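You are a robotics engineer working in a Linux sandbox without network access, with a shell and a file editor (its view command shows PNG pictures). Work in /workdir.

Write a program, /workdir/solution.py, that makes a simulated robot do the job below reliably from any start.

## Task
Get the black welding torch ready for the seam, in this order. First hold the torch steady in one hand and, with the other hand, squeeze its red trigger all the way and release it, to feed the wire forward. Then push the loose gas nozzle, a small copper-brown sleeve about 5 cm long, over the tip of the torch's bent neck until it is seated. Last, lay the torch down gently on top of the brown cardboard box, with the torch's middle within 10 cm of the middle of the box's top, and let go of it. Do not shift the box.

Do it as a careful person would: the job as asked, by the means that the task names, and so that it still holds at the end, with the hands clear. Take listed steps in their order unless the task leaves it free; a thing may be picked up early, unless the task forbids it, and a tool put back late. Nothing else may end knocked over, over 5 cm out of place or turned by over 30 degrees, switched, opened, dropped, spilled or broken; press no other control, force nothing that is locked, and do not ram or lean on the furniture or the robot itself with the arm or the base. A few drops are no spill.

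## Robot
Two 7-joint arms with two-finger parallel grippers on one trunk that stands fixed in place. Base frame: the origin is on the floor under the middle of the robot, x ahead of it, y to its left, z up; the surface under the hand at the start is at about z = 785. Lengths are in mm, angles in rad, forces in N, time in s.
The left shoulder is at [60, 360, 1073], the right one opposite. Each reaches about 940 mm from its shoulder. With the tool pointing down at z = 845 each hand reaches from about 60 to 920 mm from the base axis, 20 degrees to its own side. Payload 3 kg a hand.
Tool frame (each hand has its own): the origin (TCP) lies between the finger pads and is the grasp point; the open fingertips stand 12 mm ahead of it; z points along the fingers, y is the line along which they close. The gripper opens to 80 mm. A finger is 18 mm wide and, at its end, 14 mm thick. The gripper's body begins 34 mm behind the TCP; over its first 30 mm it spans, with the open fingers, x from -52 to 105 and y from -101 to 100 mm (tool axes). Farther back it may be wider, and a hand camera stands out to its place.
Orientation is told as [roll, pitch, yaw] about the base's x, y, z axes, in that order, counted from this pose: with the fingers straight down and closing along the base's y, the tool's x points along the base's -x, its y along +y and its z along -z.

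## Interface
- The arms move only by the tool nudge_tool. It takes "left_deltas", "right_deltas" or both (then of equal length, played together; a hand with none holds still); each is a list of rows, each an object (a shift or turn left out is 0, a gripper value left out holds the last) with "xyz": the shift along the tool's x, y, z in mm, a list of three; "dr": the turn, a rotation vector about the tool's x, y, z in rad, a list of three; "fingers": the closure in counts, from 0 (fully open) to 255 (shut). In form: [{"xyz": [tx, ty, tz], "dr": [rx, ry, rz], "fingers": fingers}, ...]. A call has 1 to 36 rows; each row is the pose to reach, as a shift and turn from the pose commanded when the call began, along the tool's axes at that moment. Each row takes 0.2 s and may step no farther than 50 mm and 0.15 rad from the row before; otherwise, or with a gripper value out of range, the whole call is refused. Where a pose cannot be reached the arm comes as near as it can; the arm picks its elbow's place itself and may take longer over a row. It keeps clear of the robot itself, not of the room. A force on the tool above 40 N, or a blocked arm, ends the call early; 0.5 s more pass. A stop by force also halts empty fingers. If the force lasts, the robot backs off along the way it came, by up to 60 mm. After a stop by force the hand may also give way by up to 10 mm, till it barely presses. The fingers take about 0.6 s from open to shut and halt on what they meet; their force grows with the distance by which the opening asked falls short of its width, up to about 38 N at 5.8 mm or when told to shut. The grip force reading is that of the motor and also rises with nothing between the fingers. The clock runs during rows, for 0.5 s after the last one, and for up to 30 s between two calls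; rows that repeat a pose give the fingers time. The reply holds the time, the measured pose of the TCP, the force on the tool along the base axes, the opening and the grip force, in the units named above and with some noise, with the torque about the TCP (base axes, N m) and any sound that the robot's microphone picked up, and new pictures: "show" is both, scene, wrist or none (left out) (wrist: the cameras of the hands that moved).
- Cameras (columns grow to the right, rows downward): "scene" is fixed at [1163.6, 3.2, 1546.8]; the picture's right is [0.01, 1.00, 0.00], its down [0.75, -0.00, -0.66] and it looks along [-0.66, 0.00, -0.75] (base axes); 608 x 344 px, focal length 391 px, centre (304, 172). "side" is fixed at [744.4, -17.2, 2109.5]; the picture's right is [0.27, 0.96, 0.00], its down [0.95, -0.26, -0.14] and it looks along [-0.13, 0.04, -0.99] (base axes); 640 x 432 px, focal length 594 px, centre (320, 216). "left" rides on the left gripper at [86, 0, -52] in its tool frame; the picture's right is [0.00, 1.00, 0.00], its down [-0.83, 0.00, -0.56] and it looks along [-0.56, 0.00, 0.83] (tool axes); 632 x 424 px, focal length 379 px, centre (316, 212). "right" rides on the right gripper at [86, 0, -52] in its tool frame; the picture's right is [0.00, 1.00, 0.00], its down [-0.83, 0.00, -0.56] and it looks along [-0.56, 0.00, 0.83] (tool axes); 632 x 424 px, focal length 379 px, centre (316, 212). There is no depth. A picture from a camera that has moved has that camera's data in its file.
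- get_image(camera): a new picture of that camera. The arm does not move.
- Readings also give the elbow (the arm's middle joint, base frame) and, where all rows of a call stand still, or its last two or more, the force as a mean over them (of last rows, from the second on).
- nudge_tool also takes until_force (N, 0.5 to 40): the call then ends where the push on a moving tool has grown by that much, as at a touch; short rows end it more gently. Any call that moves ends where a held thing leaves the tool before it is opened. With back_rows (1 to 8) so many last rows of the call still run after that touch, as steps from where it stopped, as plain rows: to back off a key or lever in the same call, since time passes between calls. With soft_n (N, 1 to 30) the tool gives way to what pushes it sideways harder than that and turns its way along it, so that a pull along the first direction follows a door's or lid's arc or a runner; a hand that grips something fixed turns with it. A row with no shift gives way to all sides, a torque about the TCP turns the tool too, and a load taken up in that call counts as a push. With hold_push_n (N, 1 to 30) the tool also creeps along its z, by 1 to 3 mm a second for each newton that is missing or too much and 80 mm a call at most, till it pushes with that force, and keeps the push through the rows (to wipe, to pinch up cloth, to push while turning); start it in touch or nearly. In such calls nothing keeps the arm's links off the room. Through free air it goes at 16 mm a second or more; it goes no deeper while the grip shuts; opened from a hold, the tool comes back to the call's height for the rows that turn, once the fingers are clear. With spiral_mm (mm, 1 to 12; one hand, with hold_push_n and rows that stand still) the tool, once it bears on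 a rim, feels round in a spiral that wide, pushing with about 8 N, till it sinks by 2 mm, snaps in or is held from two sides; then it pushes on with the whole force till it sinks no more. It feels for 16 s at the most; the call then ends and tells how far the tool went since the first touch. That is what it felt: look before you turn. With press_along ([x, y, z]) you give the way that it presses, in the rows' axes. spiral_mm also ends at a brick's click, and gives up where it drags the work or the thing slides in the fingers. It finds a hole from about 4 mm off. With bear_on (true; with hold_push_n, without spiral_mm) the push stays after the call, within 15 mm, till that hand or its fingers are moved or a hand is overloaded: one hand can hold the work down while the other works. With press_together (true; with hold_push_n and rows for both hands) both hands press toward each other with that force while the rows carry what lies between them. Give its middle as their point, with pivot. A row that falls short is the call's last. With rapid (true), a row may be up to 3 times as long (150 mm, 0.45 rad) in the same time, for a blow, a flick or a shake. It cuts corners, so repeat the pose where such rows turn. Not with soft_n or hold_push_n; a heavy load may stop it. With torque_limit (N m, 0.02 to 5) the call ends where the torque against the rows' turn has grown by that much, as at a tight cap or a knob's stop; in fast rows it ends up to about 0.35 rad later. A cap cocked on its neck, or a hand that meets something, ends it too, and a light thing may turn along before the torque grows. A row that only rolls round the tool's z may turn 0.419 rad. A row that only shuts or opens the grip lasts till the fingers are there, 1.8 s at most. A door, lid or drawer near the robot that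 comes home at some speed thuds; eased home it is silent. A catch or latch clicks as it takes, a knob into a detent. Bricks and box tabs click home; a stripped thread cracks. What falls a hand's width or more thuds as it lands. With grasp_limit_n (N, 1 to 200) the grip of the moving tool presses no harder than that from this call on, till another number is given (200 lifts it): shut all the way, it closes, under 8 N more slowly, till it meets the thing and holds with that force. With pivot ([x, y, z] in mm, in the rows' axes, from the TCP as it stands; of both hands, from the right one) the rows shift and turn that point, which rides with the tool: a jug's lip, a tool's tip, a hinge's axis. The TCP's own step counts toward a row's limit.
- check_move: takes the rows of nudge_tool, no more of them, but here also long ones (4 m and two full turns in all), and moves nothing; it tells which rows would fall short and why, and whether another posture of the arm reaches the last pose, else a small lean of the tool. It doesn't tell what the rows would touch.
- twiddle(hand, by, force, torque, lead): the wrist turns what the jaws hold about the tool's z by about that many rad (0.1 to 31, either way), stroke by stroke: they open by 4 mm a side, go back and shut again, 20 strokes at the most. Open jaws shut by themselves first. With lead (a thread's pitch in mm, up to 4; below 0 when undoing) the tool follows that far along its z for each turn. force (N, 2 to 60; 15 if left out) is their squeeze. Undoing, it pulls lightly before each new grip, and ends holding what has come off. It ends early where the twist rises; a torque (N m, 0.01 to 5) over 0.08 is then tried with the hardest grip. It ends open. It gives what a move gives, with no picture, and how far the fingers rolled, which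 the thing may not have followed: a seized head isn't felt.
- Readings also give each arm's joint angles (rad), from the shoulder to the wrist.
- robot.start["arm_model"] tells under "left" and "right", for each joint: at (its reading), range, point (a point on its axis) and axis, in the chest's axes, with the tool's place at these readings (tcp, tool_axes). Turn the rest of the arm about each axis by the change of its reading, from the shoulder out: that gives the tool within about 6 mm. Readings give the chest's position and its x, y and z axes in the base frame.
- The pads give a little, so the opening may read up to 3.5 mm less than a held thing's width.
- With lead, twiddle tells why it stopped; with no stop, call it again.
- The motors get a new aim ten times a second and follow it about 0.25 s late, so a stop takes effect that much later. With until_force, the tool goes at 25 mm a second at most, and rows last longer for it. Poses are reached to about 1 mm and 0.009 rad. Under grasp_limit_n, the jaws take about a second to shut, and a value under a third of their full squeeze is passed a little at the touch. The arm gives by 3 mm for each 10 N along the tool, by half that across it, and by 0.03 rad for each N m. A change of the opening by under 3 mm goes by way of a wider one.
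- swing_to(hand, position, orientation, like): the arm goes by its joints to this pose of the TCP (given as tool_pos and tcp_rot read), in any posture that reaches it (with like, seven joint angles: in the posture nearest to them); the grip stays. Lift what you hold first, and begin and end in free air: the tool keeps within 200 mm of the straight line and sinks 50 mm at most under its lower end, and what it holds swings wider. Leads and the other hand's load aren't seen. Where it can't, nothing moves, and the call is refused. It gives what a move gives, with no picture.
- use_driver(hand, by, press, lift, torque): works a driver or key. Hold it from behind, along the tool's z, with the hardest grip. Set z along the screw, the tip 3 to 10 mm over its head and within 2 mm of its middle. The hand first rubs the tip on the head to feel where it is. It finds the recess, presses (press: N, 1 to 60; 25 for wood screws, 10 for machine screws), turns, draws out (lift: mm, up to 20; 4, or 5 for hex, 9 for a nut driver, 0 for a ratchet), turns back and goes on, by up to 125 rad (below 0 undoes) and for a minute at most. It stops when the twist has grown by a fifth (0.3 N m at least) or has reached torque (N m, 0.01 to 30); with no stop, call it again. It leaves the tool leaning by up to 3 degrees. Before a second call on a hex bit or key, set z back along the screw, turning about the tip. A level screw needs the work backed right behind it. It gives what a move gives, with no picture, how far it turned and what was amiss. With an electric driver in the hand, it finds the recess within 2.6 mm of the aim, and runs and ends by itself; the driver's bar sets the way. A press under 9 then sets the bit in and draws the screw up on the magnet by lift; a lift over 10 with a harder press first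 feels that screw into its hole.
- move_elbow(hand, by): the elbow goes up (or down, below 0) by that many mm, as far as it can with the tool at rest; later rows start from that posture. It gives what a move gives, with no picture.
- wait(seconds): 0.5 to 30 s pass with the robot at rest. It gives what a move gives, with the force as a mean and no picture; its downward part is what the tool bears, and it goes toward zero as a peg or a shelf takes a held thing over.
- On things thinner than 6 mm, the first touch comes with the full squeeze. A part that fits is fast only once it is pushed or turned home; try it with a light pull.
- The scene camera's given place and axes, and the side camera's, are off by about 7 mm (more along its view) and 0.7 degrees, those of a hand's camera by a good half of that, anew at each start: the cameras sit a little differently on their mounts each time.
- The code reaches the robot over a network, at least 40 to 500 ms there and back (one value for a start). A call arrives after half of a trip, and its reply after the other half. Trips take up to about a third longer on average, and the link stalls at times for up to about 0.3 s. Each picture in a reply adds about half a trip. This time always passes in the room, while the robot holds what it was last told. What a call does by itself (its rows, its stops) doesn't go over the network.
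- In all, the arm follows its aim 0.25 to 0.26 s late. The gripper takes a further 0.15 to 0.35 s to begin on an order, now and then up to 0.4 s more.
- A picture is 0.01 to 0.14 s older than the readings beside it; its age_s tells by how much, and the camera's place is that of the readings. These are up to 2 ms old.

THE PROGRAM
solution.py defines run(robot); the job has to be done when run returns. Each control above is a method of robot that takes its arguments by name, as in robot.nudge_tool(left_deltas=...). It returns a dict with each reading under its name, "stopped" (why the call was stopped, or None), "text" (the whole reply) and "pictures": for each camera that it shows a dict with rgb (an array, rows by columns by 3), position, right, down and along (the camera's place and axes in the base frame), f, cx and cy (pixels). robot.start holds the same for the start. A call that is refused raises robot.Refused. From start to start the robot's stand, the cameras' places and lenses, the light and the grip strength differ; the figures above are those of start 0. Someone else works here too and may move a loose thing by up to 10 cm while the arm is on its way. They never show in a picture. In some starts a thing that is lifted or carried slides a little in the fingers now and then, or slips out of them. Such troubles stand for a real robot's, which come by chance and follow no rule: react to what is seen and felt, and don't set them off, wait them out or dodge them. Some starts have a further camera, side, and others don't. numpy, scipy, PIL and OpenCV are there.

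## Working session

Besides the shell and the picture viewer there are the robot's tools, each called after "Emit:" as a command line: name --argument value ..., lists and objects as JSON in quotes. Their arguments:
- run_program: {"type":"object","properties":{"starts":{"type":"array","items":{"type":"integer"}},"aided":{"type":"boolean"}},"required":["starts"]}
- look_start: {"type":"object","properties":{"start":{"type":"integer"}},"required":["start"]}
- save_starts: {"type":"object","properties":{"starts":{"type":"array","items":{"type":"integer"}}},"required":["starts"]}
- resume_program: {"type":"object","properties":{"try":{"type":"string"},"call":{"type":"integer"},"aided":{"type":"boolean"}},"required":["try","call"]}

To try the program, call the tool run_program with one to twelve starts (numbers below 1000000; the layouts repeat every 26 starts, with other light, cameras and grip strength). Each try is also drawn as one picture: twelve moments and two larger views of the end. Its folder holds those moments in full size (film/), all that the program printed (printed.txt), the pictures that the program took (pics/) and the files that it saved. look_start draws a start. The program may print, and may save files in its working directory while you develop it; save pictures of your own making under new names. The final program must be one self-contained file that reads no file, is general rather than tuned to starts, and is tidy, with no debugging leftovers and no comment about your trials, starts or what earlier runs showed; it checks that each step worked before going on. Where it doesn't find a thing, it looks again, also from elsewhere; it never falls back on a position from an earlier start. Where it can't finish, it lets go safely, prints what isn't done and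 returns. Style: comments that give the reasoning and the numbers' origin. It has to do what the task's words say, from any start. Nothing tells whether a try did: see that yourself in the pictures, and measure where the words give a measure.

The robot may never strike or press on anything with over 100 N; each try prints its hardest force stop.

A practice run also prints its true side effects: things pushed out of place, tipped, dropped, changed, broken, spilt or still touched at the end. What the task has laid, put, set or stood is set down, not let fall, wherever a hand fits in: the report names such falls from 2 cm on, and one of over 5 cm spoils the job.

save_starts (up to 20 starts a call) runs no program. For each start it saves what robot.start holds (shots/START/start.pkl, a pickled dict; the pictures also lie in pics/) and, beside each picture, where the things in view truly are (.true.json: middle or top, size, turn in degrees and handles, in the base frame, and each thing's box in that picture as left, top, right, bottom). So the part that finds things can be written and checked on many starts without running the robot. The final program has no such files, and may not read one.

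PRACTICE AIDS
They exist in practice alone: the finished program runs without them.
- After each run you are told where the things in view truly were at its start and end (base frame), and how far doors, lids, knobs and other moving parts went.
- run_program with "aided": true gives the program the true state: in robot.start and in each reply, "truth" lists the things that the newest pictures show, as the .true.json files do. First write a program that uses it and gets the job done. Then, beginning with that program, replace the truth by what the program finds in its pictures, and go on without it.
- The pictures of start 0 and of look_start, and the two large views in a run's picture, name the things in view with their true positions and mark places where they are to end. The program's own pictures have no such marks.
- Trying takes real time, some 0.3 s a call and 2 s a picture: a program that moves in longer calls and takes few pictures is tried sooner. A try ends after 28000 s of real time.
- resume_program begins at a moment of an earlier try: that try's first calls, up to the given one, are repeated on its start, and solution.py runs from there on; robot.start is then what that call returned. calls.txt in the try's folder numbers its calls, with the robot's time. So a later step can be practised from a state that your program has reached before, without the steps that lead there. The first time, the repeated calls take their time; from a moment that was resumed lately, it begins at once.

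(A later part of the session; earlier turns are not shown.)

```bash
cd /workdir && sed -n 330,760p solution.py
```

```text
def peaks(score, spacing, count):
    """Rows and columns of the highest local maxima."""
    rows, columns = np.nonzero((score == maximum_filter(score, spacing)) & (score > 0))
    order = np.argsort(-score[rows, columns])[:count]
    return zip(rows[order], columns[order])


def match_stains(first, second, grid, z):
    """Pixel pairs that show the same patch of the table's stains in two views."""
    layers = []
    for view in (first, second):
        image, seen = grid.draw(view, view.log.mean(2), z)
        image = cv2.GaussianBlur(image, (0, 0), 1) - cv2.GaussianBlur(image, (0, 0), 5)
        layers.append((image, seen))
    (a, seen_a), (b, seen_b) = layers
    half, reach = 14, 16  # in cells: the patch, and how far a camera's error may move it
    size = 2 * (half + reach) + 1
    usable = cv2.erode((seen_a & seen_b).astype(np.uint8), np.ones((size, size), np.uint8), borderValue=0)
    pairs = []
    for row, column in np.argwhere(usable[::20, ::20]) * 20:
        patch = a[row - half:row + half + 1, column - half:column + half + 1]
        field = b[row - half - reach:row + half + reach + 1, column - half - reach:column + half + reach + 1]
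        fit = cv2.matchTemplate(field, patch, cv2.TM_CCOEFF_NORMED)
        _, best, _, (i, j) = cv2.minMaxLoc(fit)
        if best < 0.7 or not (0 < i < 2 * reach and 0 < j < 2 * reach):
            continue
        n = fit[j - 1:j + 2, i - 1:i + 2].astype(float)
        cross = (n[2, 2] + n[0, 0] - n[0, 2] - n[2, 0]) / 4
        bend = -np.array([[n[1, 0] + n[1, 2] - 2 * best, cross], [cross, n[0, 1] + n[2, 1] - 2 * best]])
        if np.linalg.eigvalsh(bend)[0] < 0.02:  # a straight edge fixes only one direction
            continue
        fine = np.linalg.solve(bend, [(n[1, 2] - n[1, 0]) / 2, (n[2, 1] - n[0, 1]) / 2])
        pairs.append([[column, row], [column + i - reach + fine[0], row + j - reach + fine[1]]])
    if not pairs:
        return np.zeros((0, 2)), np.zeros((0, 2))
    pairs = np.array(pairs, float)
    return [cv2.perspectiveTransform(pairs[None, :, k], grid.to_pixels(view, z))[0]
            for k, view in enumerate((first, second))]


def calibrate(views, middle, table):
    """A hand camera's true seat on its mount, and the table's height.

    The seat is off by some 4 mm, far too much for the nozzle.  But the table's stains
    must fall on the same spots from whichever side the hand looks at them, and that
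    fixes it to a few tenths of a mm.  Returns (mount, table, the spots that agree).
    """
    grid = Map(middle, 280, 0.8)
    x = np.zeros(7)
    spread = np.array([6, 6, 6, 0.01, 0.01, 0.01, 3])
    for _ in range(2):
        matches = [(a, b, *match_stains(a, b, grid, table + x[6]))
                   for k, a in enumerate(views) for b in views[:k]]

        def misses(x):
            for view in views:
                view.set_mount(x[:6])
            return np.concatenate([(a.on_level(p, table + x[6]) - b.on_level(q, table + x[6]))[:, :2]
                                   for a, b, p, q in matches])

        for scale in (2.0, 0.3):  # things that stand on the table give false matches
            x = least_squares(lambda x: np.append(misses(x), 0.3 * x / spread), x,
                              x_scale=spread, loss="cauchy", f_scale=scale).x
        agreeing = np.linalg.norm(misses(x), axis=1) < 0.5
    spots = np.concatenate([a.on_level(p, table + x[6]) for a, _, p, _ in matches])
    return x[:6], table + x[6], spots[agreeing]


# ---------------------------------------------------------- fitting a shape to pictures

def project_outline(shape, view, p, R):
    """The outline in a view for many poses: pixels, unit normals, and whether they show."""
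    points, runs, shows = shape.outline(np.einsum("ni,nij->nj", view.camera.p - p, R))
    to_base = R.transpose(0, 2, 1)
    pixels, depth = view.project(p[:, None] + points @ to_base)
    run = view.project(p[:, None] + (points + 0.5 * runs) @ to_base)[0] - pixels
    return points, pixels, unit(run[..., ::-1] * [1, -1]), shows & view.shows(pixels, depth)


def likeness(shape, views, p, R, slack):
    """How well each pose fits the views, from 0 to about 1, forgiving slack mm of error.

    Half of it comes from edges that run along the outline, half from each slice having
    its part's colour.  What a view doesn't show counts as middling.
    """
    total, count = 0.0, len(shape.radius)
    looks = np.minimum(shape.look, RED)
    weight = np.where(shape.look == RED, 2.0, 1.0) * (shape.look != PLAIN)
    for view in views:
        _, pixels, normal, shows = project_outline(shape, view, p, R)
        centres, depth = view.project(p[:, None] + shape.centre @ R.transpose(0, 2, 1))
        distance = np.median(depth.clip(40))
        blur = 2.0 ** np.clip(np.round(np.log2(slack * view.f / distance)), 0, 5)
        cues = view.cues(blur)
        cue = view.pick(cues, pixels)
        nu, nv = normal[..., 0], normal[..., 1]
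        edge = np.clip(cue[..., 0] * (nu * nu - nv * nv) + cue[..., 1] * 2 * nu * nv, -0.3, 1)
        edge = np.where(shows, edge, 0.3)
        colour = np.take_along_axis(view.pick(cues, centres), 2 + looks[None, :, None], 2)[..., 0]
        colour = np.where(view.shows(centres, depth), colour, 0.4)
        total += 0.5 * edge[:, :2 * count].mean(1) + 0.5 * colour @ weight / max(weight.sum(), 1)
    return total / len(views)


def vary(pose, pivot, steps):
    """Poses for rows of steps: shifts and turns about a pivot, all in the thing's frame."""
    R = pose.R @ turn(steps[:, 3:])
    return pose.at(pivot + steps[:, :3]) - R @ pivot, R


def search(shape, views, guess, pivot, spread, slacks, tries=1500):
    """The best-fitting pose within about the spread (3 shifts, 3 turns) of a guess."""
    random = np.random.default_rng(0)
    spread = np.asarray(spread, float)
    reach = np.sqrt(np.mean(np.cross(np.eye(3)[:, None], shape.centre - pivot) ** 2, 1).sum(1))
    steps = random.normal(size=(tries, 6)) * spread
    steps[0] = 0
    for slack in slacks:
        stride = np.minimum(spread, slack * np.append(np.ones(3), 1 / (reach + 1)))
        for scale in (1.5, 0.7):
            score = likeness(shape, views, *vary(guess, pivot, steps), slack)
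            score -= 0.004 * np.sum((steps / spread) ** 2, 1)
            best = steps[np.argsort(-score)[:8]]
            steps = np.repeat(best, 30, 0)
            steps += random.normal(size=steps.shape) * stride * scale * (np.arange(240) % 30 > 0)[:, None]
    p, R = vary(guess, pivot, best[:1])
    return Pose(p[0], R[0])


def find_edges(view, pixels, normal, reach):
    """How far along each normal the nearest clear edge lies (pixels), and its strength."""
    offsets = np.arange(-reach - 1, reach + 1.01, 0.5)
    profile = 0
    for aside in (-1.5, 0, 1.5):
        line = (pixels + aside * normal[:, ::-1] * [1, -1])[:, None] + offsets[:, None] * normal[:, None]
        profile = profile + cv2.remap(view.contrast(), line.astype(np.float32), None, cv2.INTER_LINEAR,
                                      borderMode=cv2.BORDER_REPLICATE) / 3
    step = np.linalg.norm(profile[:, 2:] - profile[:, :-2], axis=2)
    before, here, after = step[:, :-2], step[:, 1:-1], step[:, 2:]
    offsets = offsets[2:-2]
    merit = np.sqrt(here) * ((here >= before) & (here > after)) * np.exp(-(offsets / reach) ** 2)
    at = np.arange(len(pixels)), merit.argmax(1)
    fine = 0.25 * (after[at] - before[at]) / np.maximum(2 * here[at] - before[at] - after[at], 1e-6)
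    return offsets[at[1]] + fine, np.where(merit[at] > 0, here[at], 0)


def refine(shape, views, pose, pivot, spread, guess=None):
    """Moves the outline onto the edges, to a fraction of a pixel.

    The spread ties what the views leave open to the guess.  Returns the pose and the
    share of the visible outline that lies within a pixel, or from close by 0.5 mm, of an edge.
    """
    guess = guess or pose
    spread = np.asarray(spread, float)
    nudges = np.diag([0.1, 0.1, 0.1, 0.001, 0.001, 0.001])
    for reach in (6, 5, 4, 3, 3, 2.5, 2.5):
        p, R = vary(pose, pivot, nudges)
        slopes, misses, weights = [], [], []
        for view in views:
            points, pixels, normal, shows = (a[0] for a in project_outline(shape, view, pose.p[None], pose.R[None]))
            if shows.any():
                points, pixels, normal = points[shows], pixels[shows], normal[shows]
                miss, strength = find_edges(view, pixels, normal, reach)
                moved = view.project(p[:, None] + points @ R.transpose(0, 2, 1))[0] - pixels
                slopes.append(np.sum(moved * normal, -1).T / nudges.diagonal())
                misses.append(miss)
                weights.append(ramp(strength, 0.012, 0.06) * shape.trust[shows])
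        if not misses:
            return pose, 0.0
        slopes, misses, weights = map(np.concatenate, (slopes, misses, weights))
        off = np.append(guess.local(pose.at(pivot)) - pivot, turn_of(guess.R.T @ pose.R))
        step = np.zeros(6)
        for _ in range(4):
            # Neighbouring edge points err alike, so together they count as a quarter.
            w = 0.25 * weights / (1 + ((misses - slopes @ step) / (0.35 * reach)) ** 2) ** 2
            step = np.linalg.solve(slopes.T * w @ slopes + np.diag(spread ** -2),
                                   slopes.T @ (w * misses) - off / spread ** 2)
        p, R = vary(pose, pivot, step[None])
        pose = Pose(p[0], R[0])
    near = max(1, 0.5 * views[0].f / np.linalg.norm(views[0].camera.p - pose.at(pivot)))
    return pose, float(np.mean((abs(misses - slopes @ step) < near) & (weights > 0.03)))


# ------------------------------------------------------------------------ finding things

TRIGGER = np.array([-19.0, 25.3, 0.0])  # its middle, in the torch's frame
TORCH_AXIS_HEIGHT = 19.0                # over what it lies on
# How far a lying torch may be rolled.  On the table it lies level, and a fit that was free
# to roll would settle on the neck's shadow; on the carton its neck overhangs and sinks.
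LEVEL, OVERHANGING = 0.02, 0.2
BENCH = (np.array([700.0, 0.0]), 520)   # the middle and half the side of all that is searched


def best_of(shape, views, poses, slack, count):
    p, R = (np.array(column) for column in zip(*poses))
    return [poses[k] for k in np.argsort(-likeness(shape, views, p, R, slack))[:count]]


def rate(shape, views, pose):
    return float(likeness(shape, views, pose.p[None], pose.R[None], 1)[0])


def find_torch(views, ground, roll):
    """The torch lying on a level: every red spot is tried as its trigger, in all headings."""
    poses = []
    for view in views:
        red = view.cues(2)[..., 4] * view.clear
        spots = np.array([(u, v) for v, u in peaks(red - 0.2, 25, 5)], float).reshape(-1, 2)
        for spot in view.on_level(spots, ground + TORCH_AXIS_HEIGHT):
            for yaw in np.radians(np.arange(0, 360, 8)):
                for up in (Z, -Z):
                    R = axes(up, level(yaw))
                    poses += [Pose(spot - R @ (TRIGGER + slide * X), R) for slide in (-15, 0, 15)]
    if not poses:
        return None, 0.0
    fits = [fit_lying_torch(views, pose, roll) for pose in best_of(TORCH, views, poses, 8, 3)]
    return max(fits, key=lambda fit: fit[1])


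def fit_lying_torch(views, guess, roll):
    pose = search(TORCH, views, guess, np.zeros(3), [10, 10, 2, roll, 0.03, 0.08], (8, 4, 2), 600)
    pose, _ = refine(TORCH, views, pose, np.zeros(3), [5, 5, 1.5, roll / 2, 0.02, 0.1], guess)
    return pose, rate(TORCH, views, pose)


def find_carton(views, table):
    """The carton's top: the one large patch that is yellowish from all sides."""
    grid, top = Map(*BENCH, 4), table + CARTON_HEIGHT
    total, count = 0.0, 1e-3
    for view in views:
        yellow, seen = grid.draw(view, ramp(view.channels(2)[2], 0.06, 0.16), top)
        total, count = total + yellow * seen, count + seen
    side = int(2 * CARTON_HALF / grid.cell)
    share = cv2.blur(np.float32(total / count), (side, side), borderType=cv2.BORDER_CONSTANT)
    guess = Pose(np.append(grid.place(*np.unravel_index(share.argmax(), share.shape)), top), np.eye(3))
    pose = search(CARTON, views, guess, np.zeros(3), [20, 20, 0.5, 0.002, 0.002, 0.4], (8, 4, 2))
    pose, on_edges = refine(CARTON, views, pose, np.zeros(3), [5, 5, 2, 0.005, 0.005, 0.1])
    return pose, on_edges if share.max() > 0.2 else 0.0


def find_standing_nozzle(views, table):
    """From above the nozzle is a black hole in a bright ring, 53 mm over the table."""
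    grid, top = Map(*BENCH, 1), table + NOZZLE_LENGTH
    poses = []
    for view in views:
        bright, seen = grid.draw(view, view.channels(0.5)[0], top)
        ring = cv2.dilate(bright, np.ones((3, 3), np.uint8))
        rim = np.min([np.roll(ring, np.round(6.5 * np.array([np.cos(a), np.sin(a)])).astype(int), (0, 1))
                      for a in np.radians(np.arange(0, 360, 45))], 0)
        depth = (rim - cv2.dilate(bright, np.ones((4, 4), np.uint8))) * seen
        poses += [Pose(np.append(grid.place(*at), top), DOWN) for at in peaks(depth - 0.15, 15, 4)]
    if not poses:
        return None, 0.0
    fits = [refine(NOZZLE, views, guess, np.zeros(3), [3, 3, 1, 0.005, 0.005, 0.005])
            for guess in best_of(NOZZLE, views, poses, 1, 3)]
    return max(fits, key=lambda fit: fit[1])


def lying_nozzle(middle, yaw):
    R = axes(level(yaw), Z)
    return Pose(middle - R @ NOZZLE_MIDDLE, R)


def find_lying_nozzle(views, table, torch):
    """On its side the nozzle is a short bar, yellower than what lies all around it.

    Its highlights run along it like false outlines, so the colour has to place it first.
    """
    grid, height = Map(*BENCH, 2), table + NOZZLE_RADIUS
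    layers = [grid.draw(view, view.tint(), height) for view in views]
    tint, seen = np.mean([layer[0] for layer in layers], 0), np.all([layer[1] for layer in layers], 0)
    rows, columns = np.mgrid[-18:19, -18:19] * grid.cell
    yaws, scores = np.radians(np.arange(0, 180, 7.5)), []
    # The bar itself and a strip on each of its four sides: middle, half length, half width.
    strips = [(0, 0, 26, 8.5), (0, 13, 24, 3), (0, -13, 24, 3), (31, 0, 3, 7), (-31, 0, 3, 7)]
    for yaw in yaws:
        along, across = rows * np.cos(yaw) + columns * np.sin(yaw), columns * np.cos(yaw) - rows * np.sin(yaw)
        patches = [ramp(long - abs(along - a), -1, 1) * ramp(wide - abs(across - b), -1, 1)
                   for a, b, long, wide in strips]
        inside, *around = (cv2.filter2D(tint, -1, patch / patch.sum()) for patch in patches)
        scores.append(inside - np.sort(around, 0)[2:].mean(0))  # something may lie against one side
    seen = cv2.erode(seen.astype(np.uint8), np.ones((25, 25), np.uint8))
    neck, fits = torch.at(TORCH.centre)[:, :2], [(None, 0.0)]
    for view in views:  # the nozzle may have rolled against the neck, which then covers a flank
        view.hide(TORCH, torch)
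    for at in peaks((np.max(scores, 0) - 0.012) * seen, 15, 4):
        spot = grid.place(*at)
        if np.linalg.norm(neck - spot, axis=1).min() > 7:
            yaw = yaws[np.argmax([score[at] for score in scores])]
            fits.append(fit_lying_nozzle(views, lying_nozzle(np.append(spot, height), yaw)))
    return max(fits, key=lambda fit: fit[1])


def fit_lying_nozzle(views, guess):
    """From several guesses, and both ways round, since the ends differ by only 3.5 mm in width."""
    poses = [guess.turned((half_turn + yaw) * Z, guess.at(NOZZLE_MIDDLE)).shifted(aside * guess.R[:, 1])
             for half_turn in (0, np.pi) for yaw, aside in ((0, 0), (0.06, 0), (-0.06, 0), (0, 1.5), (0, -1.5))]
    return max((refine(NOZZLE, views, pose, NOZZLE_MIDDLE, [1, 3, 3, 0.1, 0.01, 0.001]) for pose in poses),
               key=lambda fit: fit[1])


def nozzle_on(torch, s):
    """The nozzle on the tip's axis, with its mouth at s."""
    return Pose(torch.at(tip_line(s + NOZZLE_LENGTH)), axes(-torch.R @ TIP_AXIS, Z))


def mouth_at(torch, nozzle):
    """Where along the tip's axis the nozzle's mouth is."""
    return (torch.local(nozzle.at(NOZZLE_LENGTH * Z)) - KNEE) @ TIP_AXIS


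def stands_out(views, p, R):
    """How much yellower the nozzle's outline is inside than just outside, for many poses.

    Only its narrow half counts: over the other half even a bare tip is of yellow brass.
    """
    centres, beyond = (p[:, None] + np.arange(*span)[:, None] * R[:, None, :, 2] for span in ((1, 24, 2), (-5, 0, 2)))
    steps = []
    for view in views:
        tint = view.tint()
        aside = unit(np.cross(R[:, None, :, 2], centres - view.camera.p))

        def mean(points):
            pixels, depth = view.project(points)
            return np.where(view.shows(pixels, depth), view.pick(tint, pixels), 0.02).mean(1)

        sides = [(mean(centres + 6 * way), mean(centres + 11 * way), mean(beyond + 4 * way[:, :3]),
                  mean(centres[:, :3] + 4 * way[:, :3])) for way in (aside, -aside)]
        steps.append(np.min([(2 * (inside - outside) + end - past) / 3 for inside, outside, past, end in sides], 0))
    return np.mean(steps, 0)


def on_silhouette(view, p, R):
    """How well the nozzle's flanks and mouth lie on sharp edges with yellow inside only, for many poses."""
    _, pixels, normal, shows = project_outline(NOZZLE, view, p, R)
    radial = pixels - view.project(p + R @ NOZZLE_MIDDLE)[0][:, None]
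    out = normal * np.sign(np.sum(normal * radial, -1, keepdims=True))

    def across(image, inside, outside):
        inner, outer = (cv2.remap(image, np.float32(pixels + by * out), None, cv2.INTER_LINEAR,
                                  borderMode=cv2.BORDER_REPLICATE) for by in (-inside, outside))
        return inner - outer

    # The flanks are dark for some pixels, so the colour is taken from deeper inside.
    good = (np.minimum(across(view.tint(), 5, 2) / 0.05, 1) +
            np.minimum(np.linalg.norm(across(view.contrast(), 1, 1), axis=2) / 0.15, 1))
    flanks = 2 * len(NOZZLE.radius)
    mouth = flanks + 2 + 3 * np.arange(len(RIM_ANGLES))  # the last of the three rims
    near, far = mouth[:3], mouth[-3:]
    looks_in = np.linalg.norm(radial[:, far[-1]], axis=1) > np.linalg.norm(radial[:, near[0]], axis=1)
    return ((good * shows)[:, :flanks].sum(1) / np.maximum(shows[:, :flanks].sum(1), 8) +
            0.5 * np.where(looks_in, good[:, far].mean(1), good[:, near].mean(1)))


def find_nozzle_on_tip(views, torch):
    """Seated, stuck part of the way, or hanging loosely from the tip's thin end.  None if the tip is bare."""
    random, seated = np.random.default_rng(0), nozzle_on(torch, COLLAR)
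    steps = random.normal(size=(6000, 6)) * [4, 2.5, 0, 0.03, 0.05, 0]
    steps[:, 2] = -random.uniform(-4, TIP_END - COLLAR - 4, len(steps))
    for stride in (1, 0.4, 0):
        p, R = vary(seated, NOZZLE_LENGTH * Z, steps)
        colour, edges = stands_out(views, p, R), np.mean([on_silhouette(view, p, R) for view in views], 0)
        best = steps[np.argsort(-colour - 0.02 * edges)[:10]]  # so both count about alike
        steps = np.repeat(best, 100, 0) + random.normal(size=(1000, 6)) * [1, 1, 1, 0.01, 0.01, 0] * stride
    p, R = vary(seated, NOZZLE_LENGTH * Z, best.mean(0, keepdims=True))
    pose, _ = refine(NOZZLE, views, Pose(p[0], R[0]), NOZZLE_MIDDLE, [1, 1, 2, 0.02, 0.02, 0.001])
    return pose if colour.max() > 0.022 else None  # a bare tip reaches 0.01, the nozzle about 0.06


def find_held_nozzle(view, guess, grip):
    """Between the pads it can slide and tilt, but not go aside.  Its width tells its distance.

    None if it isn't there: the right pose scores 2.3 to 3, one with a flank amiss about 1.5.
    """
    random = np.random.default_rng(0)
    for tilt in (0.17, 0.45):
        spread = np.array([5, 0.3, 9, 0.004, tilt, 1e-6])
        steps = random.normal(size=(8000, 6)) * spread
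        for stride in (0.25, 0.1, 0.04, 0):
            score = on_silhouette(view, *vary(guess, grip, steps)) - 0.03 * np.sum((steps / spread) ** 2, 1)
            best = steps[np.argsort(-score)[:20]]
            steps = np.repeat(best, 50, 0) + random.normal(size=(1000, 6)) * [5, 2, 9, 0.03, 0.17, 0] * stride
        if score.max() > 2.1:
            p, R = vary(guess, grip, best.mean(0, keepdims=True))
            return refine(NOZZLE, [view], Pose(p[0], R[0]), grip, [2, 0.3, 2, 0.01, 0.08, 0.001])[0]
    return None


def wire_shows(view, torch):
    """Whether a thin line goes on from the tip, past the 10 mm of wire that always stand out."""
    line = torch.at([tip_line(TIP_END + s) for s in np.arange(13, 22, 0.5)])
    aside = unit(np.cross(torch.R @ TIP_AXIS, line[0] - view.camera.p))
    pixels, _ = view.project(line[:, None] + np.arange(-4, 4.1, 0.25)[:, None] * aside)
    strip = cv2.remap(view.contrast(), np.float32(pixels), None, cv2.INTER_LINEAR)
    middle = strip[:, 6:-6]  # against what lies 1.5 mm to either side; the wire is 1 mm thick
    ridge = np.minimum(*(np.linalg.norm(middle - side, axis=2) for side in (strip[:, :-12], strip[:, 12:])))
    return np.median(ridge, 0).max() > 0.1


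# ----------------------------------------------------------------------------- the hands

CAMERA_AT = np.array([86.4, 0.0, -51.8])      # a hand's camera, in its tool frame
CAMERA_ALONG = np.array([-0.563, 0.0, 0.827])
OPEN, SHUT = 0, 255


def box_points(low, high):
    lines = [np.linspace(a, b, 2 + int((b - a) / 12)) for a, b in zip(low, high)]
    return np.stack(np.meshgrid(*lines), -1).reshape(-1, 3)


# The hand without its fingers, in the tool frame: the gripper's body, the lug opposite
# the camera, the camera and the wrist.  The task gives the extents, pictures the rest.
HAND_BODY = np.vstack([
    box_points([-26, -101, -100], [26, 101, -34]),
    box_points([-52, -17, -72], [-22, 17, -34]),
    CAMERA_AT + box_points([-16, -18, -22], [16, 18, 4]) @ axes(CAMERA_ALONG, X).T,
    [55 * level(angle) - back * Z for back in range(110, 250, 20) for angle in np.radians(range(0, 360, 15))]])


def finger_corners(width):
    """The corners of the two fingers, which thicken toward the body, with 2 mm to spare."""
    return np.array([[[x, side * (width / 2 + y), z] for x in (-11, 11)
                      for y, z in ((-2, 14), (16, 14), (-2, -34), (32, -34))] for side in (1, -1)])


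def finger_points(width):
    one = box_points([-9, width / 2, -34], [9, width / 2 + 14, 12])
    return np.vstack([one, one * [1, -1, 1]])
```

```bash
cd /workdir && sed -n 760,1150p solution.py
```

```text
def closure(width):
    """The fingers' counts for an opening; 80 mm are 255 counts."""
    return int(np.clip(round(255 * (1 - width / 80)), OPEN, SHUT))


def tool_axes(yaw, pitch=0.0, roll=0.0):
    """A positive pitch raises the camera's side of the hand."""
    return turn(yaw * Z) @ turn(pitch * Y) @ turn(roll * X) @ DOWN


def yaw_and_lean(R):
    """Splits tool axes into a turn about the vertical and a lean in the turned frame."""
    _, _, z, w = Rotation.from_matrix(R @ DOWN).as_quat()
    yaw = 2 * np.arctan2(z, w)
    return yaw, turn_of(turn(-yaw * Z) @ R @ DOWN)


def aim_camera(target, distance, R):
    """The tool's pose that has the target in the middle of the hand camera's picture."""
    return Pose(np.asarray(target, float) - R @ (CAMERA_AT + distance * CAMERA_ALONG), R)


class Hand:
    """One arm with its gripper and camera.  Both hands share the dict of latest readings."""

    def __init__(self, robot, readings, name, side, least_yaw):
        self.robot, self.readings, self.name, self.side = robot, readings, name, side
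        self.shoulder = np.array([60.0, 360.0 * side, 1073.0])
        self.least_yaw = least_yaw  # the wrist's range: from here on for one full turn
        self.yaw = wrap(yaw_and_lean(self.pose.R)[0])
        self.posture = list(self.reading("joint angles"))
        self.mount = np.zeros(6)
        self.taken_at = None  # the tool's pose where it took what it holds
        self.heard = ""       # the sounds during this hand's calls

    def reading(self, what):
        return self.readings[f"{self.name}_{what}"]

    @property
    def pose(self):
        R = Rotation.from_euler("xyz", self.reading("tcp_rot")).as_matrix() @ DOWN
        return Pose(np.array(self.reading("tool_pos"), float), R)

    @property
    def width(self):
        return self.reading("gripper_width")

    def play(self, rows, **options):
        """One call of nudge_tool.  Returns why it stopped early, or None."""
        reply = self.robot.nudge_tool(**{f"{self.name}_deltas": rows}, **options)
        self.readings.update(reply)
        self.heard += reply["text"].partition("heard:")[2].partition("\n")[0]
        self.yaw += wrap(yaw_and_lean(self.pose.R)[0] - self.yaw)
        return reply["stopped"]

    def way(self, goal):
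        """The pose at each share of the way to a goal, and the angle turned on it.

        Yaw and lean change evenly, each by itself, so that a level gripper stays level,
        and a large yaw goes the way round that the wrist allows.
        """
        start = self.pose
        (_, lean), (goal_yaw, goal_lean) = yaw_and_lean(start.R), yaw_and_lean(goal.R)
        yaw, by = self.yaw, wrap(goal_yaw - self.yaw)
        if abs(by) > 0.6:
            by = self.least_yaw + (goal_yaw - self.least_yaw) % (2 * np.pi) - yaw

        def pose_at(share):
            R = turn((yaw + share * by) * Z) @ turn(lean + share * (goal_lean - lean)) @ DOWN
            return Pose(start.p + share * (goal.p - start.p), R)

        turns = [turn_of(pose_at(share).R.T @ pose_at(share + 0.1).R) for share in (0, 0.45, 0.9)]
        return pose_at, 10 * np.linalg.norm(turns, axis=1).max()

    def move(self, goal, step=40, swing=0.12, fingers=None, **options):
        """Goes straight to a pose, step mm and swing rad a row.  Returns why it stopped, or None."""
        pose_at, angle = self.way(goal)
        length = max(np.linalg.norm(goal.p - self.pose.p) / step, angle / swing, 0.1)
        legs = int(np.ceil(length / 24))  # no call then turns by as much as half a turn
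        count = int(np.ceil(length / legs)) + (length > 1)
        strides = np.minimum(np.minimum(np.arange(count) + 1, count - np.arange(count)), 2)  # soft at both ends
        shares = np.append(np.cumsum(strides) / strides.sum(), 1)
        for leg in range(legs):
            ways = [pose_at(leg / legs).inverse() * pose_at((leg + share) / legs) for share in shares]
            rows = [{"xyz": way.p.tolist(), "dr": turn_of(way.R).tolist()} for way in ways]
            if fingers is not None:
                rows = [dict(row, fingers=fingers) for row in rows]
            stopped = self.play(rows, **options)
            if stopped or self.gap(pose_at((leg + 1) / legs)) > 25:
                return stopped
        return None

    def gap(self, goal):
        """How far the tool is from a pose; a turn counts by its way at 100 mm."""
        way = self.pose.inverse() * goal
        return np.linalg.norm(way.p) + 100 * np.linalg.norm(turn_of(way.R))

    def go(self, goal, within=15.0, **options):
        """Like move, but it must arrive.  Long moves end 1 to 3 mm off; short ones mend that."""
        for _ in range(3):
            stopped = self.move(goal, **options)
            if stopped:
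                raise Trouble(stopped)
            if self.gap(goal) < within:
                return
        if self.gap(goal) > max(within, 5):
            raise Trouble(f"the {self.name} hand does not reach {goal.p.round()}")

    def park(self):
        """Goes aside, high over the table, and takes up the first posture again.

        On long ways the arm lets its elbow drift down and outward, till a joint is at its end.
        """
        place = np.array([540.0, 400.0 * self.side, 1050.0])
        if self.pose.R[2, 2] > -0.9:  # a leaning hand that turned at once would flip its wrist
            self.move(Pose(place, tool_axes(self.yaw)), fingers=OPEN)
        if self.gap(Pose(place, DOWN)) > 15 or self.width < 70:
            self.move(Pose(place, DOWN), fingers=OPEN)
        if self.pose.p[2] < place[2] - 100:  # a swing may sink by 50 mm, and the carton is 70 high
            raise Trouble(f"the {self.name} hand does not get clear of the table")
        drift = np.abs(np.subtract(self.reading("joint angles"), self.posture)).max()
        if drift > 0.6 or self.gap(Pose(place, DOWN)) > 15:
            self.readings.update(self.robot.swing_to(hand=self.name, position=place.tolist(),
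                                                     orientation=[0, 0, 0], like=self.posture))
            self.yaw = wrap(yaw_and_lean(self.pose.R)[0])

    def grip(self, fingers):
        self.play([{"fingers": fingers}] * 2)
        return self.width

    def force(self):
        """The force on the tool at rest, as a mean."""
        self.play([{}] * 4)
        return np.array(self.reading("mean force"), float)

    def look(self, pose=None, **options):
        """A picture with the arm at rest, so that its age of up to 0.14 s does no harm."""
        if pose is not None:
            self.go(pose, **options)
        self.play([{}] * 2, show="wrist")
        return View(self.readings["pictures"][self.name], self.mount, self.pose.at(finger_corners(self.width)))


# ------------------------------------------------------------------------------- the job

TABLE = 785.0  # the task's figure; the survey measures it
# Where each hand surveys the bench, and from where: distance, yaw, pitch, roll, and the
# shift of the aim.  The wide spread of yaws and tilts is what pins down a camera's seat.
SURVEY_MIDDLE = {"left": np.array([600.0, 190.0, TABLE]), "right": np.array([560.0, -110.0, TABLE])}
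SURVEY_VIEWS = [(400, 0.0, 0.55, 0.0, 0, 0), (288, -1.29, -0.2, 0.2, 60, -80), (286, 1.3, -0.2, -0.19, 31, 80)]
SURVEY_LAST = {"left": (398, -0.64, 0.7, 0.45, -60, -78), "right": (420, -0.15, -0.1, 0.0, 160, 0)}
# Aims for a search of the bench: x from the table's edge, y toward the hand's own side.
SWEEP = [(120, 200), (120, 0), (280, 200), (120, 400), (280, 400), (280, 0), (120, -180)]
OPEN_STRIP = 300.0  # so far from its edge the bench is free; farther in, workpieces stand about

TORCH_MIDDLE = np.array([4.0, 33.0, 0.0])  # of the box round the torch, in its frame
BALANCE = -66.0                # the torch balances here on its x, with the cable hanging from it
# For the trigger both hands come from above.  Leaning apart by 15 degrees each, they
# clear each other from 83 mm on, and their cameras still clear the neck and the cable.
APART = np.radians(15)
HOLD_AT = -108.0
SQUEEZED = (39.0, 46.8)        # handle and trigger are 48.5 mm wide, and 46 or less with the trigger at its stop
TIP_HEADING = np.radians(130)  # for the nozzle; more would bring the tip to the table's edge, less strain the cable
WAITING = 135.0                # for the mouth, on the tip's axis: from there the camera sees the whole tip
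SEATED = COLLAR + 5            # a mouth seen nearer than this is against the collar
NO_LOAD = 4.0                  # a push that meets less than this, a few times the noise, has missed
NOZZLE_GRIP = 18.0             # from the narrow end, where the taper ends
SLANT = np.radians(30)         # of the fingers to the nozzle's axis; keeps the hand off the table when that is level
# The nozzle's pose in the tool's frame with its narrow end against the fingertips' upper edges.
BEFORE_FINGERTIPS = Pose(np.array([9.0, 0.0, 12.0]), turn(SLANT * Y))
# On the carton the torch gets the heading to which the stiff cable would turn it anyway.
# The point of its frame that comes over the top's middle leaves the torch's middle 50 mm
# from there and its balance 45 mm inside the edge, with the cable short of the bracket.
CARTON_HEADING, OVER_MIDDLE = np.radians(80), np.array([-14.0, -14.0, 0.0])


class Lost(Trouble):
    """A search of the whole bench did not show a thing."""


def over(direction, camera):
    """Tool axes for a grasp from above across a rod, with the camera toward one end."""
    return axes(direction * direction[2] - Z, camera * direction)


def opening_at(at):
    """For the handle 6 mm to spare on each side, for the thinner neck 8."""
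    return 48 if at < 0 else 30


def face(torch):
    """Which side of a lying torch is up: +1 if its neck bends to the left, else -1."""
    return np.sign(torch.R[2, 2])


def lying_torch(point, at, angle, up):
    """The level torch with this heading that has a point of its own frame at a place."""
    R = axes(up * Z, level(angle))
    return Pose(at - R @ point, R)


def flat(torch, point):
    """The torch made level about a point of its own frame."""
    return lying_torch(point, torch.at(point), heading(torch.R[:, 0]), face(torch))


def standing(nozzle):
    return abs(nozzle.R[2, 2]) > 0.9


def slant_of(held):
    """The angle between the fingers and the nozzle that they hold."""
    return np.arctan2(held.R[0, 2], held.R[2, 2])


def on_tip(torch, held, s):
    """The left tool's pose that has the nozzle on the tip's axis, with its mouth at s."""
    return nozzle_on(torch, s) * held.inverse()


def beside_tip(torch, held, s):
    """Like on_tip, but 50 mm off the axis, on the side away from the table's edge."""
    pose = on_tip(torch, held, s)
    return pose.shifted(50 * np.sign(pose.R[0, 1]) * pose.R[:, 1] + 5 * Z)


class Job:
    def __init__(self, robot):
        readings = dict(robot.start)
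        self.left = Hand(robot, readings, "left", 1, np.radians(-200))
        self.right = Hand(robot, readings, "right", -1, np.radians(-115))
        self.table = self.edge = None
        self.torch = self.nozzle = self.carton = None  # their poses, where last seen
        self.mouth = np.inf   # how far out on the tip's axis the nozzle's mouth was last seen
        self.blocked = False  # whether something was in the way of the usual grasp on the nozzle
        self.setbacks = 0     # after each one the hands look from slightly other places
        self.feeds = 0
        self.wire_fed = self.nozzle_offered = self.pushed_home = self.seated = self.laid_down = False

    def next_step(self):
        """Looks how things stand, which also checks the step before.  None when all is done."""
        if self.table is None:
            return self.survey
        self.seek_carton()
        self.seek_torch()
        if self.nozzle_offered and not self.seated:
            self.check_tip()
        if self.seated:  # a torch that slipped and fell onto the carton is laid down anew
            return None if self.laid_down and self.on_carton() else self.lay_on_carton
        if not self.workable(self.torch, 1):
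            return self.lay_out
        return self.fit_nozzle if self.wire_fed else self.feed_wire

    def not_done(self):
        steps = [("feeding the wire", self.wire_fed), ("seating the nozzle", self.seated),
                 ("laying the torch on the box", False)]
        return ", ".join(name for name, done in steps if not done)

    # ---- looking

    def survey(self):
        """Calibrates both hand cameras, and finds the table's height and its near edge."""
        self.park()
        found, elsewhere = [], 30 * min(self.setbacks, 3) * level(2.0 * self.setbacks)
        for hand in (self.left, self.right):
            middle, side = SURVEY_MIDDLE[hand.name] + elsewhere, hand.side
            views = [hand.look(aim_camera(middle + [dx, dy * side, 0], far, tool_axes(yaw * side, pitch, roll * side)))
                     for far, yaw, pitch, roll, dx, dy in SURVEY_VIEWS + [SURVEY_LAST[hand.name]]]
            hand.mount, table, spots = calibrate(views, middle, TABLE)
            if len(spots) < 150:
                raise Trouble(f"the {hand.name} camera finds too little on the table to go by")
            found.append((table, np.sort(spots[:, 0])[2]))
            if hand is self.left:
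                self.nozzle, _ = find_standing_nozzle(views, table)
                hand.park()
        self.table, self.edge = found[0][0], min(edge for _, edge in found)
        self.carton, _ = find_carton(views, self.table)
        self.torch, _ = find_torch(views, self.table, LEVEL)

    def two_views(self, hand, aim, distance):
        """From the shoulder's side, and the more slanted the farther off the aim is."""
        away = aim - hand.shoulder
        slant = np.clip((np.linalg.norm(away[:2]) - 650) / 600, 0, 0.45)
        yaw, views = heading(away) / 2 + 0.15 * np.sin(2.0 * self.setbacks), []
        for aside, pitch in ((-0.5, 0.3), (0.5, 0.0)):
            pose = aim_camera(aim, distance, tool_axes(yaw + aside * hand.side, pitch - slant))
            pose = pose.shifted(max(self.table + 150 - pose.p[2], 0) * Z)  # over the carton, with the torch on it
            stopped = hand.move(pose, fingers=OPEN)  # any pose near it will do
            if stopped:
                raise Trouble(stopped)
            views.append(hand.look())
        return views

    def seek(self, hand, what, find, least, last, middle, distance):
        """Looks where a thing was last seen, then all over the bench.

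        A fit must score at least `least`, which lies between what the thing gets and what
        its best look-alike on the bench does.  A thing at the rim of a picture is easily
        misjudged, so it counts as found only where the camera was aimed at its middle.
        """
        aims = [np.array([self.edge + x, y * hand.side, self.table]) for x, y in SWEEP]
        doubtful = []
        if last:
            aims = [last.at(middle)] + sorted(aims, key=lambda aim: np.linalg.norm(aim - last.p))
        for aim in aims:
            for _ in range(3):
                aim[0] = np.clip(aim[0], self.edge, self.edge + 380)  # the bench ends at a frame
                pose, sure = find(self.two_views(hand, aim, distance))
                if sure < 0.85 * least:
                    break
                if np.linalg.norm(pose.at(middle)[:2] - aim[:2]) < 50:
                    if sure >= least:
                        return pose
                    doubtful.append((pose, sure))
                    break
                aim = pose.at(middle)
        if not doubtful:
            raise Lost(f"the {what} is not to be seen")
        return max(doubtful, key=lambda fit: fit[1])[0]  # the close look before the grasp will tell

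    def seek_carton(self):
        self.carton = self.seek(self.right, "carton", lambda views: find_carton(views, self.table), 0.55,
                                self.carton, -CARTON_HEIGHT * Z, 420)

    def seek_torch(self):
        def find(views):
            fits = [find_torch(views, self.table, LEVEL)]
            if self.seated:
                fits.append(find_torch(views, self.carton.p[2], OVERHANGING))
            return max(fits, key=lambda fit: fit[1])

        self.torch = self.seek(self.right, "torch", find, 0.48, self.torch, np.array([15.0, 15.0, -15.0]), 330)

    def seek_nozzle(self):
        def find(views):
            upright = find_standing_nozzle(views, self.table)
            return upright if upright[1] > 0.8 else max(
                upright, find_lying_nozzle(views, self.table, self.torch), key=lambda fit: fit[1])

        self.nozzle = self.seek(self.left, "nozzle", find, 0.75, self.nozzle, NOZZLE_MIDDLE, 250)

    def see_mouth(self, views, torch):
        """Notes whether the nozzle is on the tip, and how far."""
        nozzle = find_nozzle_on_tip(views, torch)
        self.mouth = mouth_at(torch, nozzle) if nozzle else np.inf
        self.nozzle = nozzle or self.nozzle

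    def check_tip(self):
        """Whether the nozzle is seated, on the tip part of the way, or gone."""
        self.right.park()
        views = self.two_views(self.left, self.torch.at(tip_line(75)), 240)
        self.see_mouth(views, self.torch)
        self.seated = self.pushed_home and self.mouth < SEATED  # pictures can't tell the last 2 mm
        if self.mouth > HOLDER_END:  # one that lies just before the tip looks much like one that hangs from it
            lying, sure = find_lying_nozzle(views, self.table, self.torch)
            if sure > 0.75:
                ends = self.torch.local(lying.at([0 * Z, NOZZLE_LENGTH * Z])) - KNEE
                if abs(ends @ np.cross(Z, TIP_AXIS)).max() > 10:
                    self.nozzle, self.mouth = lying, np.inf

    def measure_held_torch(self, held):
        """The torch can turn in the fingers, mostly about the line along which they close.

        Returns its pose in the right tool's frame, and the left camera's views.
        """
        guess, grip = self.right.pose * held, held.inverse().p
        aim = guess.at([60, 20, 0])
        yaw = heading(aim - [400, 500, 0])  # from the left arm's side of the bench
        views = [self.left.look(aim_camera(aim, 320, tool_axes(yaw + aside, -0.4))) for aside in (0.35, -0.35)]
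        pose = search(TORCH, views, guess, grip, [8, 1.5, 3, 0.06, 0.2, 0.03], (8, 4, 2))
        pose, _ = refine(TORCH, views, pose, grip, [8, 2, 3, 0.06, 0.15, 0.03])
        sure = rate(TORCH, views, pose)
        if sure < 0.42:
            raise Trouble("the torch is not to be seen in the hand")
        return self.right.pose.inverse() * pose, views

    # ---- keeping clear

    def room(self, points, *things):
        """The least distance of points from the carton and from things given as (shape, pose)."""
        beyond = abs(self.carton.local(points) + CARTON_HEIGHT / 2 * Z) - [CARTON_HALF, CARTON_HALF, CARTON_HEIGHT / 2]
        gaps = [np.linalg.norm(np.maximum(beyond, 0), axis=1) + np.minimum(beyond.max(1), 0)]
        gaps += [cdist(points, pose.at(shape.centre)) - shape.radius for shape, pose in things if pose]
        return min(gap.min() for gap in gaps)

    def ground(self, torch):
        """The level on which the torch lies."""
        return self.carton.p[2] if torch.p[2] > self.carton.p[2] else self.table

    def park(self):
```

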